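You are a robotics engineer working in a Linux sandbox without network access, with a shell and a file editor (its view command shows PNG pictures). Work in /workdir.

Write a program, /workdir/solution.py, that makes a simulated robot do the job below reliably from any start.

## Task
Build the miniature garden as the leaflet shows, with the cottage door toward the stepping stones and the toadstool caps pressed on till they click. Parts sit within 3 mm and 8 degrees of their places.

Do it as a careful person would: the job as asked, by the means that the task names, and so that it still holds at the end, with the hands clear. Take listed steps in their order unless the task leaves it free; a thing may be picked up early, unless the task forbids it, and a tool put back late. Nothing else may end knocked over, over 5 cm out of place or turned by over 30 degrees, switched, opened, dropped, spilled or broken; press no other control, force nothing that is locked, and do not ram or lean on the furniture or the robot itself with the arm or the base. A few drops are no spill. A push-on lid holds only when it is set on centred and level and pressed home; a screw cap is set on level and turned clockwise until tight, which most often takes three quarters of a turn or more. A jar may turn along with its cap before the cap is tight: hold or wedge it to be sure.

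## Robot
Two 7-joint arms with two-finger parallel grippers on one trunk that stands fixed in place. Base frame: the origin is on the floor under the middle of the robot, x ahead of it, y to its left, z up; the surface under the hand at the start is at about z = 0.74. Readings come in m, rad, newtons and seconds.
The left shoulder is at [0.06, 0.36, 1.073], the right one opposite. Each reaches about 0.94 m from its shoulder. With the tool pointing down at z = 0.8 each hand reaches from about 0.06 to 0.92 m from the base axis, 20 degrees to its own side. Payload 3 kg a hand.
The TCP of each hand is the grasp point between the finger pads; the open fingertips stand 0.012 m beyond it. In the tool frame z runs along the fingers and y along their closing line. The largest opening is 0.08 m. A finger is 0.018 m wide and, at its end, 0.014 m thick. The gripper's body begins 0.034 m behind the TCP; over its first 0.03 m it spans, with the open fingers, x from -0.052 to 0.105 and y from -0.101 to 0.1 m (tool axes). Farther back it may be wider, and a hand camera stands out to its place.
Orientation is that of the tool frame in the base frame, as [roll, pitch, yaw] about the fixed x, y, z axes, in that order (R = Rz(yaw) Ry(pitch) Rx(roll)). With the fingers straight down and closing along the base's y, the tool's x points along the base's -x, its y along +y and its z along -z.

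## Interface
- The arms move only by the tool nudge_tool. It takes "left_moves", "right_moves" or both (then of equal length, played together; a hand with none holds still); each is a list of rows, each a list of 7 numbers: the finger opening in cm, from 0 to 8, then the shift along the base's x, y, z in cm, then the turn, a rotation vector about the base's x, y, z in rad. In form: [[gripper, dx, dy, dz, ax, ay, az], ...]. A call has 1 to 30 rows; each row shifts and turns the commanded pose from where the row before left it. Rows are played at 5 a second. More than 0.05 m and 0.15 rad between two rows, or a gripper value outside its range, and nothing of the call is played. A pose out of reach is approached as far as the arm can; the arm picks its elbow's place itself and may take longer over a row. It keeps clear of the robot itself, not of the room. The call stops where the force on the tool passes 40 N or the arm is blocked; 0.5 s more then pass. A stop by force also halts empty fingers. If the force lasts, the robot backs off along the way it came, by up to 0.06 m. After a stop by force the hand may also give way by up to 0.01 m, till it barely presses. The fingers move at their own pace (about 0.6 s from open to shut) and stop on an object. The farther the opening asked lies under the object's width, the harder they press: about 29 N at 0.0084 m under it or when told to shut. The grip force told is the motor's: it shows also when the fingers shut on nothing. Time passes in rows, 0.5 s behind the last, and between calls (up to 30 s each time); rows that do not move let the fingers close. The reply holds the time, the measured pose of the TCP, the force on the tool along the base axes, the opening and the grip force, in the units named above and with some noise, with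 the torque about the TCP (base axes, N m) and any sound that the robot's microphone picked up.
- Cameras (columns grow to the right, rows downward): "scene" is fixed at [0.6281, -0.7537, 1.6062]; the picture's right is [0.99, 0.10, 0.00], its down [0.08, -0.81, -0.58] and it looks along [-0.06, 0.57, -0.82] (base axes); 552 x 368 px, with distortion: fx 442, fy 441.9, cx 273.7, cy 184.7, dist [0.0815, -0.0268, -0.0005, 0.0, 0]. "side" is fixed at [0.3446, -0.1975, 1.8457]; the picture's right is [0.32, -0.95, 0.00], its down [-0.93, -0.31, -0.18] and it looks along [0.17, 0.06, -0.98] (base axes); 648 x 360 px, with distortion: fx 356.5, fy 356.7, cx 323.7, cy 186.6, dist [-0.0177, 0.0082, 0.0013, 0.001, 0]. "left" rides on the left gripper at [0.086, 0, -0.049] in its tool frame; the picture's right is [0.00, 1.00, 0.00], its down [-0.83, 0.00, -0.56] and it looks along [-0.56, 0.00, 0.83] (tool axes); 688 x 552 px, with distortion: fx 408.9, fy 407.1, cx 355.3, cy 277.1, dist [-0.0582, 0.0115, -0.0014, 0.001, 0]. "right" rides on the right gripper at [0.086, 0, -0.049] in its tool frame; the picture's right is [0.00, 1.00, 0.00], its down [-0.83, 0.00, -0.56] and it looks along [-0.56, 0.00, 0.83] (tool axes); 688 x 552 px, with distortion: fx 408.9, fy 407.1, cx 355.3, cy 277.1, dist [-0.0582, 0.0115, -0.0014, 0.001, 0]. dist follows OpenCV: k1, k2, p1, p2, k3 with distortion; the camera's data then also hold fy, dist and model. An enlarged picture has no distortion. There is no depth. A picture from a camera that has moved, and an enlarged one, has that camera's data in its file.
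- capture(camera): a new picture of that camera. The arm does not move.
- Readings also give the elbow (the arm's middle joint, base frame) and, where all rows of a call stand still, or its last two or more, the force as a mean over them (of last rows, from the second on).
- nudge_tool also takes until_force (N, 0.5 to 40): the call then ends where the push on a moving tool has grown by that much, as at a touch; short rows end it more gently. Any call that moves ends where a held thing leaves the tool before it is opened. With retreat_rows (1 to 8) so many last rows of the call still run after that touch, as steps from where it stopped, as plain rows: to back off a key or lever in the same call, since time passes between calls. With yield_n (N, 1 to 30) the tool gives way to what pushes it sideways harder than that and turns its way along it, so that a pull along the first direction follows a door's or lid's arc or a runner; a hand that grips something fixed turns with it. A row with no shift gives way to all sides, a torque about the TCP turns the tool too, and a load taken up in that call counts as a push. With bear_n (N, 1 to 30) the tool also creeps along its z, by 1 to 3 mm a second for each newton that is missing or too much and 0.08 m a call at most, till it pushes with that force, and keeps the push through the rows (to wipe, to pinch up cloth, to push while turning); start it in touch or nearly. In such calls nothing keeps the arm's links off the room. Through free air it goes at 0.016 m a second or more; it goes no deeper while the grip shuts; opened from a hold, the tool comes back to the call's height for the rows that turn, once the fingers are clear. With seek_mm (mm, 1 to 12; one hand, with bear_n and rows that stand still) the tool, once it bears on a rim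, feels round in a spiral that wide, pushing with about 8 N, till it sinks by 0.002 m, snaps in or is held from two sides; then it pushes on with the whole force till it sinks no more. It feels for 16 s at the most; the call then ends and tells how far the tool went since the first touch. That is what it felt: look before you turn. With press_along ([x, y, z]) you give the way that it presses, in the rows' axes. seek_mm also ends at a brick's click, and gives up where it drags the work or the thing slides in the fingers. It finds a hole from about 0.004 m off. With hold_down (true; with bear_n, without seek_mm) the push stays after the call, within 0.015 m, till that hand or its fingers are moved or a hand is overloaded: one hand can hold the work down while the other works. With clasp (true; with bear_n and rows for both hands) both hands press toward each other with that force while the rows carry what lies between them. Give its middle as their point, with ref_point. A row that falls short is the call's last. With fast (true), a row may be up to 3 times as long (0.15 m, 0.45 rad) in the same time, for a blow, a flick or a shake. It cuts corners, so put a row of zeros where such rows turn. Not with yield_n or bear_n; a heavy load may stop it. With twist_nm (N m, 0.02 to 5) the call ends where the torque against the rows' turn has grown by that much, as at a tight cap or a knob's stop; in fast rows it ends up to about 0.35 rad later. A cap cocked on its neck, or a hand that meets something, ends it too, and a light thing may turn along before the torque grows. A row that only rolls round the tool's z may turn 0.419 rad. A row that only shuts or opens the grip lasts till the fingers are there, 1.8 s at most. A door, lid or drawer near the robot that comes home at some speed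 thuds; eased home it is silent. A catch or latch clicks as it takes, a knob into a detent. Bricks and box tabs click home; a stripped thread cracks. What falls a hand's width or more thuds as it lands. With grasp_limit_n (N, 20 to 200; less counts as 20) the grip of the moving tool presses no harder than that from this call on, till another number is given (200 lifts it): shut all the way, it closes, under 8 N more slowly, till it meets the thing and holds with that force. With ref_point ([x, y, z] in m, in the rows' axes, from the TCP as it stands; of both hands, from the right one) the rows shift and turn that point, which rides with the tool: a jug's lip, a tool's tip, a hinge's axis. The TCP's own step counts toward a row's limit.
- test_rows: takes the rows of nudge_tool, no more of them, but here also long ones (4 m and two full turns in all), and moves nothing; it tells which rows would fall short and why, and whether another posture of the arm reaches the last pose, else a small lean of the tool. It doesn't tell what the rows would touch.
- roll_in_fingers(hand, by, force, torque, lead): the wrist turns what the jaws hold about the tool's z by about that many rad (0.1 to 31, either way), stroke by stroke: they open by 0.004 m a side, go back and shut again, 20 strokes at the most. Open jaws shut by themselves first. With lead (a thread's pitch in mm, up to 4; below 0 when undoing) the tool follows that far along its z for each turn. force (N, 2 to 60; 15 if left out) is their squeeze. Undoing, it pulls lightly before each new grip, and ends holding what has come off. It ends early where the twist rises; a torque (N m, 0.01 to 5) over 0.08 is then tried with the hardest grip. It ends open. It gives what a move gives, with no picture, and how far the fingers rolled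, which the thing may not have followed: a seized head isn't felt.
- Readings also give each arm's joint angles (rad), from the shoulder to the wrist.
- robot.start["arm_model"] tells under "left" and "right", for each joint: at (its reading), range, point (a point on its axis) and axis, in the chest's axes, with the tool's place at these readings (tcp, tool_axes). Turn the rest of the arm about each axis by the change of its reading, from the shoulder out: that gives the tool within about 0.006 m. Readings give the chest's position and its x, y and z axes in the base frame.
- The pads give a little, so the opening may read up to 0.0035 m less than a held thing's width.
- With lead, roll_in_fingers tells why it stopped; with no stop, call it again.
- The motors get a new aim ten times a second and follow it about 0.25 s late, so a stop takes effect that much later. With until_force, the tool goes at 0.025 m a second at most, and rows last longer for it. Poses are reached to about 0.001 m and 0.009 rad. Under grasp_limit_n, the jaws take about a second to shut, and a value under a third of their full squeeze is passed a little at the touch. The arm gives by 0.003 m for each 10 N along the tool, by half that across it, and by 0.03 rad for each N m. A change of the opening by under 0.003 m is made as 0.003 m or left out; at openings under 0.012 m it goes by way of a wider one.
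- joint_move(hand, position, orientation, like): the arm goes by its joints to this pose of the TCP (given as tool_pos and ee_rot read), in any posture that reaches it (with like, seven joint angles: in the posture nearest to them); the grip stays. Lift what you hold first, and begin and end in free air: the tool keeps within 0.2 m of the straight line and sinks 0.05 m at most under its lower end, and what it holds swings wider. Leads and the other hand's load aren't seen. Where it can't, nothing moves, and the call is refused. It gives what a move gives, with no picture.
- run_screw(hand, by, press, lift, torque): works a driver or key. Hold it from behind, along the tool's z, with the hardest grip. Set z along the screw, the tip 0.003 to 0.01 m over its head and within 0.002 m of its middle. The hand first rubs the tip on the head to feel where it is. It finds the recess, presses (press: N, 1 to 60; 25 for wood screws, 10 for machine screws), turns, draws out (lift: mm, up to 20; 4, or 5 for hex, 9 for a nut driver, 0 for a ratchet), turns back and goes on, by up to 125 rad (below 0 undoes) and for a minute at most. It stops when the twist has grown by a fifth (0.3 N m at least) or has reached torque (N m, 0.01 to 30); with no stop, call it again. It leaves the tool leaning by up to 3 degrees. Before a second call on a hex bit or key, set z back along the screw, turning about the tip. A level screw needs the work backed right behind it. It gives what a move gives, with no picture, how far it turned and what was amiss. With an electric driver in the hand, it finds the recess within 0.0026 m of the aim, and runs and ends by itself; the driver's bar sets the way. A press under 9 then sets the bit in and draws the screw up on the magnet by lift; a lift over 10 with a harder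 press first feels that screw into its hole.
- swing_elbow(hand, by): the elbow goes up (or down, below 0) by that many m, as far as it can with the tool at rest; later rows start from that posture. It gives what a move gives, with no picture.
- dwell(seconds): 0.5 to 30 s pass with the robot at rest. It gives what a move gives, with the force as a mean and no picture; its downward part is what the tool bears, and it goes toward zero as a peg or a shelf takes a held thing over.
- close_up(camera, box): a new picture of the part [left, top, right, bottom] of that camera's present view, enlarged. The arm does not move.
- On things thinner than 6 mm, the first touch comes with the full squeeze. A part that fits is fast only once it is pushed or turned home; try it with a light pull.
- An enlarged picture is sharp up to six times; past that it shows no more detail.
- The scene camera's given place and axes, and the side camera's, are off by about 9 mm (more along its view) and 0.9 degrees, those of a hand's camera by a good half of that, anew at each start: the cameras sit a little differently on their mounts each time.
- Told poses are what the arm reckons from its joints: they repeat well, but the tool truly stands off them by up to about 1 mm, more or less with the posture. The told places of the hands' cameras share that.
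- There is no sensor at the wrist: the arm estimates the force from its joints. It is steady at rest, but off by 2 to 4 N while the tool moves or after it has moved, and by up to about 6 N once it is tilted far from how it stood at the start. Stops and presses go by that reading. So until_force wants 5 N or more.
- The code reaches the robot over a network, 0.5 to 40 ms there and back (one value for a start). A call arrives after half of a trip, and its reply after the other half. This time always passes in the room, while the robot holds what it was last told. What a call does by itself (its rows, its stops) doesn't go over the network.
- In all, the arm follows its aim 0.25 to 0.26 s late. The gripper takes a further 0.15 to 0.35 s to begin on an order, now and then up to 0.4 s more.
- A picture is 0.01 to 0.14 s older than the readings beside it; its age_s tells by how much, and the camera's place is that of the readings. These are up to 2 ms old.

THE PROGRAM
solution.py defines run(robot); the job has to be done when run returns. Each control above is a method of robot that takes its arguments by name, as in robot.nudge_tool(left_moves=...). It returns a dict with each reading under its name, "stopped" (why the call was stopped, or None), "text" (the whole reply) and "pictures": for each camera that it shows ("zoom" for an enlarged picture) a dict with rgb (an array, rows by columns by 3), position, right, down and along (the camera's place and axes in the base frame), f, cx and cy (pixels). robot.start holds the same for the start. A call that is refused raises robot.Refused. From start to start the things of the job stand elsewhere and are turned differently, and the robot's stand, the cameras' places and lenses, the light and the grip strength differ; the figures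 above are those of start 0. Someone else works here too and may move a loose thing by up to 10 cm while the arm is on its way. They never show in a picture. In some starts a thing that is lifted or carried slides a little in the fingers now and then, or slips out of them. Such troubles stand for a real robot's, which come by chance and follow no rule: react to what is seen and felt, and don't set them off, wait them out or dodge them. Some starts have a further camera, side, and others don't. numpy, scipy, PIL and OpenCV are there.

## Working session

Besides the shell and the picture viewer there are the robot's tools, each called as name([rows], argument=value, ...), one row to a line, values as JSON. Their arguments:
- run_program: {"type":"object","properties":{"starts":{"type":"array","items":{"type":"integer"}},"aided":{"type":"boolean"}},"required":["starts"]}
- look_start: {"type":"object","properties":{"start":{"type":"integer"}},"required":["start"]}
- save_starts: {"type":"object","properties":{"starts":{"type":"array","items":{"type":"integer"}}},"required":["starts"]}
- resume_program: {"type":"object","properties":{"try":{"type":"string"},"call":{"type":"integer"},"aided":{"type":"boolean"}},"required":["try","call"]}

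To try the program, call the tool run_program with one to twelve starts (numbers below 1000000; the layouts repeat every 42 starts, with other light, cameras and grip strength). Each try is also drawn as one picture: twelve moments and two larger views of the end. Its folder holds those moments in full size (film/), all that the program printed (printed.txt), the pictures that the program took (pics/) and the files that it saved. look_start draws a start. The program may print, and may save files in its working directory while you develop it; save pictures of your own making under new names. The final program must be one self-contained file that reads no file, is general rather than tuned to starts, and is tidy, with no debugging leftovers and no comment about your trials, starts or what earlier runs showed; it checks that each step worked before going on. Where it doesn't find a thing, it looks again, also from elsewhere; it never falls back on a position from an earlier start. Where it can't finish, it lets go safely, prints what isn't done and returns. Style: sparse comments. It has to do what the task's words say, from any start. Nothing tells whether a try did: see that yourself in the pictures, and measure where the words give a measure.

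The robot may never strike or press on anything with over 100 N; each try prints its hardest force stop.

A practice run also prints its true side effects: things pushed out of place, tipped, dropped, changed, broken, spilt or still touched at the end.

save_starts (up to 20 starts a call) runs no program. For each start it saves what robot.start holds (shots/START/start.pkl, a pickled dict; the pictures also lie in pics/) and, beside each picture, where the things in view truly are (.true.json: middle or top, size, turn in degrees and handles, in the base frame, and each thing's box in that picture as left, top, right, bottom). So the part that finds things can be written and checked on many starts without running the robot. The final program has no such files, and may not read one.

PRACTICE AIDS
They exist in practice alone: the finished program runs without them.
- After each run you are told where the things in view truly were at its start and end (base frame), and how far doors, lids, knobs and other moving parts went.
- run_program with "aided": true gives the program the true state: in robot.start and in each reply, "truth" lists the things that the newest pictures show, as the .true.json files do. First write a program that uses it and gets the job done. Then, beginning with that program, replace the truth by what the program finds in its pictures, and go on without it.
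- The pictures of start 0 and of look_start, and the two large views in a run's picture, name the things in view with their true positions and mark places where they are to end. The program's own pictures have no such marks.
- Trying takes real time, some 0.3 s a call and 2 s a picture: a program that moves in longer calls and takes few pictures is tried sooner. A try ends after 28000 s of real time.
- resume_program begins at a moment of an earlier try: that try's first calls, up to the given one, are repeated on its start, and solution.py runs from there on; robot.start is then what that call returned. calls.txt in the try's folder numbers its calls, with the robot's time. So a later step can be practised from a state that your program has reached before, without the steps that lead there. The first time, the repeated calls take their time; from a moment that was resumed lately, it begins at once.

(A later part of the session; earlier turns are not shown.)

run_program(starts=[2,5,13,14,15,17], aided=true)

```text
start 2: the program ran to its end; ended at 1090 s after 463 calls; force stops 0; side effects: none; picture: runs/015_start2/film.png
truly, at the start (base frame, m): garden base middle [0.661, -0.161, 0.752], turned -174.0 degrees; cottage middle [0.705, 0.039, 0.766], turned -58.0 degrees; footbridge middle [0.591, -0.363, 0.758], turned 141.0 degrees; picket fence middle [0.702, -0.371, 0.758], turned -2.0 degrees; picket fence middle [0.448, -0.06, 0.758], turned 115.0 degrees; fir trunk middle [0.524, 0.071, 0.774], turned -107.0 degrees; toadstool stem middle [0.496, -0.487, 0.757], turned -31.0 degrees; toadstool stem middle [0.504, -0.429, 0.757], turned -140.0 degrees; lamp post middle [0.772, 0.164, 0.773], turned -120.0 degrees; cottage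 roof middle [0.701, 0.213, 0.755], turned -100.0 degrees; chimney middle [0.689, 0.101, 0.759], turned 122.0 degrees; lower fir tier middle [0.507, 0.13, 0.752], turned 86.0 degrees; fir top middle [0.343, 0.137, 0.761], turned 87.0 degrees; toadstool cap middle [0.7, -0.565, 0.749], turned 147.0 degrees; toadstool cap middle [0.676, -0.48, 0.749], turned 40.0 degrees; spout middle [0.56, 0.345, 0.754], turned -90.0 degrees
truly, at the end (base frame, m): garden base middle [0.661, -0.161, 0.752], turned -174.0 degrees; cottage middle [0.686, -0.198, 0.776], turned -174.0 degrees; footbridge middle [0.621, -0.126, 0.768], turned 6.0 degrees; picket fence middle [0.741, -0.086, 0.768], turned -174.0 degrees; picket fence middle [0.577, -0.237, 0.768], turned -174.0 degrees; fir trunk middle [0.76, -0.196, 0.784], turned -136.0 degrees; toadstool stem middle [0.606, -0.19, 0.767], turned -175.0 degrees; toadstool stem middle [0.751, -0.136, 0.767], turned 65.0 degrees; lamp post middle [0.555, -0.152, 0.783], turned -174.0 degrees; cottage roof middle [0.686, -0.198, 0.81], turned 6.0 degrees; chimney middle [0.686, -0.198, 0.829], turned 96.0 degrees; lower fir tier middle [0.76, -0.195, 0.792], turned 57.0 degrees; fir top middle [0.76, -0.196, 0.825], turned 26.0 degrees; toadstool cap middle [0.606, -0.19, 0.788], turned -169.0 degrees; toadstool cap middle [0.751, -0.136, 0.788], turned 118.0 degrees; middle slate middle [0.623, 0.55, 0.745], turned -90.0 degrees
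Step 8: the footbridge is not where it was.
Step 9: the right arm was stopped: the held thing left the tool.
Step 10: the left arm was stopped: the held thing left the tool.
Step 12: the right arm was stopped: the held thing left the tool.
Step 13: the right arm was stopped: the held thing left the tool.
Step 14: the right arm was stopped: the held thing left the tool.
The garden is built.
VERDICT ok 0 [1.51 0.   0.  ]
real time 1724 cpu 279

start 5: the program ran to its end; ended at 1227 s after 513 calls; force stops 0; side effects: none; picture: runs/015_start5/film.png
truly, at the start (base frame, m): garden base middle [0.655, -0.08, 0.752], turned -90.0 degrees; cottage middle [0.674, 0.168, 0.766], turned -158.0 degrees; footbridge middle [0.728, -0.357, 0.758], turned -33.0 degrees; picket fence middle [0.469, -0.242, 0.758], turned 50.0 degrees; picket fence middle [0.553, -0.297, 0.758], turned 169.0 degrees; fir trunk middle [0.574, 0.121, 0.774], turned -116.0 degrees; toadstool stem middle [0.506, -0.086, 0.757], turned -164.0 degrees; toadstool stem middle [0.772, -0.482, 0.757], turned 30.0 degrees; lamp post middle [0.797, 0.165, 0.773], turned -113.0 degrees; cottage roof middle [0.453, 0.156, 0.755], turned -111.0 degrees; chimney middle [0.512, 0.039, 0.759], turned 43.0 degrees; lower fir tier middle [0.687, 0.319, 0.752], turned 124.0 degrees; fir top middle [0.756, 0.093, 0.761], turned -104.0 degrees; toadstool cap middle [0.703, -0.28, 0.749], turned -16.0 degrees; toadstool cap middle [0.721, -0.42, 0.749], turned 1.0 degrees; spout middle [0.61, 0.395, 0.754], turned -90.0 degrees
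truly, at the end (base frame, m): garden base middle [0.655, -0.08, 0.752], turned -90.0 degrees; cottage middle [0.696, -0.061, 0.776], turned -90.0 degrees; footbridge middle [0.615, -0.115, 0.768], turned 90.0 degrees; picket fence middle [0.721, -0.172, 0.768], turned 90.0 degrees; picket fence middle [0.589, 0.008, 0.768], turned -90.0 degrees; fir trunk middle [0.7, 0.014, 0.784], turned -121.0 degrees; toadstool stem middle [0.677, -0.138, 0.767], turned -165.0 degrees; toadstool stem middle [0.64, 0.012, 0.767], turned 15.0 degrees; lamp post middle [0.645, -0.188, 0.784], turned -103.0 degrees; cottage roof middle [0.696, -0.06, 0.81], turned -90.0 degrees; chimney middle [0.696, -0.06, 0.829], turned 0.0 degrees; lower fir tier middle [0.7, 0.014, 0.792], turned 90.0 degrees; fir top middle [0.699, 0.014, 0.825], turned -170.0 degrees; toadstool cap middle [0.64, 0.012, 0.788], turned -116.0 degrees; toadstool cap middle [0.678, -0.139, 0.789], turned -84.0 degrees; largest slate middle [0.59, 0.585, 0.745], turned -90.0 degrees
Step 3: the left arm was stopped: the held thing left the tool.
Step 4: the right arm was stopped: the held thing left the tool.
Step 4: the cottage roof is not where it was.
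Step 7: the left arm was stopped: the held thing left the tool.
Step 10: the right arm was stopped: the held thing left the tool.
Step 12: the right arm was stopped: the held thing left the tool.
Step 13: the right arm was stopped: the held thing left the tool.
Step 14: the left arm was stopped: the held thing left the tool.
The garden is built.
VERDICT ['lamp post [11.  0. 22.]'] 1 [1.41 1.   0.  ]
real time 1938 cpu 361

start 13: the program ran to its end; ended at 1229 s after 530 calls; force stops 0; side effects: none; picture: runs/015_start13/film.png
truly, at the start (base frame, m): garden base middle [0.426, -0.052, 0.752], turned 36.0 degrees; cottage middle [0.5, 0.162, 0.766], turned 133.0 degrees; footbridge middle [0.545, -0.258, 0.758], turned -50.0 degrees; picket fence middle [0.689, -0.021, 0.758], turned 175.0 degrees; picket fence middle [0.68, -0.277, 0.758], turned -125.0 degrees; fir trunk middle [0.562, 0.159, 0.774], turned -122.0 degrees; toadstool stem middle [0.766, -0.088, 0.757], turned 152.0 degrees; toadstool stem middle [0.488, -0.288, 0.757], turned -7.0 degrees; lamp post middle [0.731, 0.229, 0.773], turned -95.0 degrees; cottage roof middle [0.701, 0.064, 0.755], turned 26.0 degrees; chimney middle [0.763, 0.252, 0.759], turned 8.0 degrees; lower fir tier middle [0.655, 0.274, 0.752], turned 58.0 degrees; fir top middle [0.477, 0.358, 0.761], turned -46.0 degrees; toadstool cap middle [0.76, -0.005, 0.749], turned 177.0 degrees; toadstool cap middle [0.636, -0.079, 0.749], turned 93.0 degrees; plant cup middle [0.635, 0.452, 0.773], turned -90.0 degrees
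truly, at the end (base frame, m): garden base middle [0.426, -0.052, 0.752], turned 36.0 degrees; cottage middle [0.387, -0.032, 0.776], turned 36.0 degrees; footbridge middle [0.479, -0.063, 0.768], turned -144.0 degrees; picket fence middle [0.395, -0.157, 0.768], turned -143.0 degrees; picket fence middle [0.461, 0.056, 0.768], turned 36.0 degrees; fir trunk middle [0.323, -0.071, 0.784], turned -155.0 degrees; toadstool stem middle [0.46, 0.0, 0.767], turned -16.0 degrees; toadstool stem middle [0.36, -0.118, 0.767], turned -20.0 degrees; lamp post middle [0.522, -0.007, 0.783], turned -144.0 degrees; cottage roof middle [0.387, -0.031, 0.81], turned 36.0 degrees; chimney middle [0.388, -0.031, 0.829], turned -144.0 degrees; lower fir tier middle [0.324, -0.071, 0.792], turned -23.0 degrees; fir top middle [0.323, -0.071, 0.825], turned -54.0 degrees; toadstool cap middle [0.36, -0.118, 0.788], turned 150.0 degrees; toadstool cap middle [0.46, 0.0, 0.788], turned -33.0 degrees; middle slate middle [0.623, 0.65, 0.745], turned -90.0 degrees
Step 2: the left arm was stopped: the held thing left the tool.
Step 4: the left arm was stopped: the held thing left the tool.
Step 5: the fir top is not where it was.
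Step 5: the right arm was stopped: the held thing left the tool.
Step 6: the left arm was stopped: the held thing left the tool.
Step 8: the left arm was stopped: the held thing left the tool.
Step 9: the left arm was stopped: the held thing left the tool.
Step 10: the right arm was stopped: the held thing left the tool.
Step 10: the left arm was stopped: stopped in row 13 (left hand): the force on the tool changed by as much as was asked; the commanded pose now lies on the row's line, as far along as the tool got.
Step 10: the left arm was stopped: stopped in row 13 (left hand): the force on the tool changed by as much as was asked; the commanded pose now lies on the row's line, as far along as the tool got.
Step 13: the left arm was stopped: the held thing left the tool.
Step 14: the toadstool cap has shifted in the hand.
The garden is built.
VERDICT ok 0 [1.74 0.   1.  ]
real time 1905 cpu 326

start 14: the program ran to its end; ended at 1756 s after 675 calls; force stops 0; side effects: none; picture: runs/015_start14/film.png
truly, at the start (base frame, m): garden base middle [0.605, 0.02, 0.752], turned -90.0 degrees; cottage middle [0.395, 0.066, 0.766], turned -154.0 degrees; footbridge middle [0.731, -0.286, 0.758], turned 171.0 degrees; picket fence middle [0.653, -0.264, 0.758], turned -133.0 degrees; picket fence middle [0.492, -0.172, 0.758], turned 37.0 degrees; fir trunk middle [0.576, 0.199, 0.774], turned -61.0 degrees; toadstool stem middle [0.81, -0.274, 0.757], turned -29.0 degrees; toadstool stem middle [0.565, -0.26, 0.757], turned -113.0 degrees; lamp post middle [0.653, 0.293, 0.773], turned -66.0 degrees; cottage roof middle [0.349, 0.214, 0.755], turned -23.0 degrees; chimney middle [0.657, 0.257, 0.759], turned 122.0 degrees; lower fir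 tier middle [0.526, 0.273, 0.752], turned -131.0 degrees; fir top middle [0.739, -0.078, 0.761], turned -46.0 degrees; toadstool cap middle [0.677, -0.194, 0.749], turned 102.0 degrees; toadstool cap middle [0.539, -0.338, 0.749], turned 103.0 degrees; spout middle [0.56, 0.495, 0.754], turned -90.0 degrees
truly, at the end (base frame, m): garden base middle [0.605, 0.02, 0.752], turned -90.0 degrees; cottage middle [0.645, 0.04, 0.776], turned -90.0 degrees; footbridge middle [0.564, -0.014, 0.768], turned -90.0 degrees; picket fence middle [0.67, -0.071, 0.768], turned 90.0 degrees; picket fence middle [0.539, 0.108, 0.768], turned 90.0 degrees; fir trunk middle [0.65, 0.114, 0.784], turned -66.0 degrees; toadstool stem middle [0.626, -0.038, 0.767], turned 173.0 degrees; toadstool stem middle [0.59, 0.112, 0.767], turned 122.0 degrees; lamp post middle [0.573, -0.085, 0.784], turned -79.0 degrees; cottage roof middle [0.646, 0.04, 0.81], turned -90.0 degrees; chimney middle [0.646, 0.04, 0.829], turned 90.0 degrees; lower fir tier middle [0.651, 0.115, 0.792], turned -149.0 degrees; fir top middle [0.651, 0.115, 0.825], turned -40.0 degrees; toadstool cap middle [0.626, -0.038, 0.788], turned -90.0 degrees; toadstool cap middle [0.59, 0.112, 0.788], turned 58.0 degrees; plant cup middle [0.635, 0.502, 0.773], turned -90.0 degrees
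Step 2: the right arm was stopped: the held thing left the tool.
Step 4: the right arm was stopped: the held thing left the tool.
Step 9: the right arm was stopped: the held thing left the tool.
Step 10: the right arm was stopped: the held thing left the tool.
Step 11: the right arm was stopped: the held thing left the tool.
Step 12: the toadstool stem needs another grasp.
Step 13: the right arm was stopped: the held thing left the tool.
Step 14: the right arm was stopped: the held thing left the tool.
The garden is built.
VERDICT ['lamp post [12.  0. 24.]'] 1 [1.41 0.   0.  ]
real time 2570 cpu 531

start 15: the program ran to its end; ended at 2590 s after 1362 calls; force stops 0; side effects: none; picture: runs/015_start15/film.png
truly, at the start (base frame, m): garden base middle [0.593, 0.02, 0.752], turned 100.0 degrees; cottage middle [0.422, 0.349, 0.766], turned 174.0 degrees; footbridge middle [0.871, -0.247, 0.758], turned 35.0 degrees; picket fence middle [0.751, 0.022, 0.758], turned -179.0 degrees; picket fence middle [0.395, 0.001, 0.758], turned -120.0 degrees; fir trunk middle [0.538, 0.208, 0.774], turned -94.0 degrees; toadstool stem middle [0.681, -0.3, 0.757], turned -30.0 degrees; toadstool stem middle [0.575, -0.375, 0.757], turned -114.0 degrees; lamp post middle [0.724, 0.325, 0.773], turned -103.0 degrees; cottage roof middle [0.856, 0.348, 0.755], turned 66.0 degrees; chimney middle [0.363, 0.155, 0.759], turned 132.0 degrees; lower fir tier middle [0.591, 0.295, 0.752], turned -166.0 degrees; fir top middle [0.7, 0.211, 0.761], turned -47.0 degrees; toadstool cap middle [0.746, -0.164, 0.749], turned 49.0 degrees; toadstool cap middle [0.499, -0.272, 0.749], turned -104.0 degrees; plant cup middle [0.635, 0.502, 0.773], turned -90.0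 degrees
truly, at the end (base frame, m): garden base middle [0.594, 0.019, 0.752], turned 100.0 degrees; cottage middle [0.558, -0.008, 0.776], turned 100.0 degrees; footbridge middle [0.871, -0.247, 0.758], turned 35.0 degrees; picket fence middle [0.751, 0.022, 0.758], turned -179.0 degrees; picket fence middle [0.395, 0.001, 0.758], turned -120.0 degrees; fir trunk middle [0.542, -0.074, 0.773], turned -92.0 degrees; toadstool stem middle [0.681, -0.3, 0.757], turned -30.0 degrees; toadstool stem middle [0.575, -0.375, 0.757], turned -114.0 degrees; lamp post middle [0.724, 0.325, 0.773], turned -103.0 degrees; cottage roof middle [0.424, -0.139, 0.755], turned 99.0 degrees; chimney middle [0.363, 0.155, 0.759], turned 132.0 degrees; lower fir tier middle [0.58, -0.089, 0.778], turned 143.0 degrees; fir top middle [0.705, 0.219, 0.761], turned -47.0 degrees; toadstool cap middle [0.746, -0.164, 0.749], turned 49.0 degrees; toadstool cap middle [0.499, -0.272, 0.749], turned -104.0 degrees; plant cup middle [0.635, 0.502, 0.773], turned -90.0 degrees
Step 1: the left arm was stopped: the held thing left the tool.
Step 2: the left arm was stopped: the held thing left the tool.
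Step 2: the cottage does not go in.
Step 2: the left arm was stopped: stopped in row 7 (left hand): the held thing left the tool; the commanded pose is now the measured one.
Step 2: the cottage does not go in.
Step 2: the cottage does not go in.
Step 2: the left arm was stopped: fell short.
Step 2: the left arm was stopped: stopped in row 7 (left hand): the held thing left the tool; the commanded pose is now the measured one.
Step 3: the lower fir tier does not go in.
Step 3: the lower fir tier does not go in.
Step 4: the left arm was stopped: the held thing left the tool.
Step 4: the cottage roof does not go in.
Step 4: the cottage roof does not go in.
Step 4: the cottage roof does not go in.
Step 4: the cottage roof does not go in.
Step 4: the cottage roof does not go in.
Step 4: the cottage roof does not go in.
Step 4: the cottage roof does not go in.
Step 4: the cottage roof does not go in.
Step 4: the cottage roof does not go in.
Step 4: the cottage roof does not go in.
Step 4: the cottage roof does not go in.
Step 4: the cottage roof does not go in.
Step 4: the cottage roof does not go in.
Step 4: the cottage roof does not go in.
Step 4: the cottage roof does not go in.
Stopped: the cottage roof could not be put in.
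Not done: cottage roof, fir top, chimney, lamp post, footbridge, picket fence, picket fence, toadstool stem, toadstool stem, toadstool cap, toadstool cap
VERDICT ['fir trunk [25.  0. 68.]', 'lower fir tier [16. 24. 20.]', 'cottage roof [188.  55.   1.]'] 13 [0.37 0.   0.  ]
real time 4297 cpu 597

start 17: the program ran to its end; ended at 2409 s after 1006 calls; force stops 0; side effects: fairy cap1 on the floor; picture: runs/015_start17/film.png
truly, at the start (base frame, m): garden base middle [0.537, -0.07, 0.752], turned -85.0 degrees; cottage middle [0.704, -0.096, 0.766], turned -65.0 degrees; footbridge middle [0.601, -0.438, 0.758], turned 65.0 degrees; picket fence middle [0.572, -0.317, 0.758], turned 149.0 degrees; picket fence middle [0.703, -0.273, 0.758], turned 73.0 degrees; fir trunk middle [0.728, 0.037, 0.774], turned -76.0 degrees; toadstool stem middle [0.778, -0.177, 0.757], turned 109.0 degrees; toadstool stem middle [0.798, -0.284, 0.757], turned 48.0 degrees; lamp post middle [0.633, 0.291, 0.773], turned -111.0 degrees; cottage roof middle [0.837, 0.246, 0.755], turned -30.0 degrees; chimney middle [0.726, 0.099, 0.759], turned 164.0 degrees; lower fir tier middle [0.599, 0.359, 0.752], turned 105.0 degrees; fir top middle [0.445, 0.177, 0.761], turned 135.0 degrees; toadstool cap middle [0.441, -0.294, 0.749], turned 139.0 degrees; toadstool cap middle [0.706, -0.412, 0.749], turned 110.0 degrees; spout middle [0.56, 0.445, 0.754], turned -90.0 degrees
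truly, at the end (base frame, m): garden base middle [0.537, -0.07, 0.752], turned -85.0 degrees; cottage middle [0.576, -0.047, 0.776], turned -85.0 degrees; footbridge middle [0.501, -0.109, 0.768], turned 95.0 degrees; picket fence middle [0.464, 0.012, 0.768], turned -85.0 degrees; picket fence middle [0.611, -0.156, 0.768], turned 95.0 degrees; fir trunk middle [0.574, 0.027, 0.784], turned -86.0 degrees; toadstool stem middle [0.514, 0.021, 0.767], turned 59.0 degrees; toadstool stem middle [0.565, -0.126, 0.767], turned 88.0 degrees; lamp post middle [0.527, -0.176, 0.783], turned -175.0 degrees; cottage roof middle [0.576, -0.047, 0.81], turned -85.0 degrees; chimney middle [0.577, -0.047, 0.829], turned 95.0 degrees; lower fir tier middle [0.574, 0.027, 0.792], turned 116.0 degrees; fir top middle [0.573, 0.027, 0.825], turned 125.0 degrees; toadstool cap middle [0.514, 0.021, 0.788], turned 164.0 degrees; toadstool cap middle [0.751, -1.009, 0.009], turned 140.0 degrees; plant cup middle [0.635, 0.452, 0.773], turned -90.0 degrees
Step 4: the left arm was stopped: the held thing left the tool.
Step 9: the right arm was stopped: the held thing left the tool.
Step 10: the left arm was stopped: the held thing left the tool.
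Step 13: the right arm was stopped: the held thing left the tool.
Step 14: no toadstool cap was found.
Step 14: no toadstool cap was found.
Step 14: no toadstool cap was found.
Step 14: no toadstool cap was found.
Step 14: no toadstool cap was found.
Step 14: no toadstool cap was found.
Step 14: no toadstool cap was found.
Step 14: no toadstool cap was found.
Step 14: no toadstool cap was found.
Step 14: no toadstool cap was found.
Step 14: no toadstool cap was found.
Step 14: no toadstool cap was found.
Step 14: no toadstool cap was found.
Step 14: no toadstool cap was found.
Step 14: no toadstool cap was found.
Step 14: no toadstool cap was found.
Stopped: the toadstool cap could not be put in.
Not done: toadstool cap
VERDICT ['toadstool cap [155.   0.   0.]'] 1 [1.94 0.   0.  ]
real time 3627 cpu 878
```

```bash
cd /workdir && ls && wc -l src/*.py dev/*.py && ls runs | tail -30
```

```text
dev
pics
runs
shots
solution.py
src
start0
   140 src/a_geom.py
   174 src/b_kit.py
   234 src/c_view.py
   292 src/d_arm.py
   203 src/e_plan.py
   251 src/f_find.py
   164 src/g_world.py
   525 src/h_job.py
    46 dev/ba0.py
    12 dev/build.py
    11 dev/calls.py
     4 dev/ed.py
    27 dev/feas.py
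    32 dev/lib0.py
    35 dev/meas.py
    15 dev/mk_sv.py
   211 dev/old_job.py
    82 dev/parts0.py
    23 dev/rec.py
    71 dev/replay.py
    70 dev/shim.py
    13 dev/sv.py
    12 dev/t1.py
    17 dev/t_body.py
    17 dev/t_c15.py
     5 dev/t_c18.py
    14 dev/t_cal.py
    28 dev/t_col.py
    22 dev/t_det.py
    20 dev/t_det2.py
     9 dev/t_det3.py
    11 dev/t_f8.py
     6 dev/t_false.py
    19 dev/t_hard.py
    28 dev/t_hard2.py
    12 dev/t_hard3.py
    22 dev/t_hard4.py
    11 dev/t_lie.py
    17 dev/t_load.py
     6 dev/t_out.py
    16 dev/t_pass.py
     9 dev/t_pass2.py
    21 dev/t_plan.py
    17 dev/t_r14.py
    11 dev/t_tilt.py
    11 dev/t_weak.py
    31 dev/util.py
    40 dev/x_drop.py
    11 dev/x_survey.py
  3078 total
011_start13
011_start2
012_start0
012_start1
012_start12
012_start14
012_start15
012_start16
012_start17
012_start18
012_start3
012_start5
012_start6
012_start7
013_start1
013_start16
013_start18
013_start7
014_start12
014_start13
014_start2
014_start3
014_start5
014_start7
015_start13
015_start14
015_start15
015_start17
015_start2
015_start5
```

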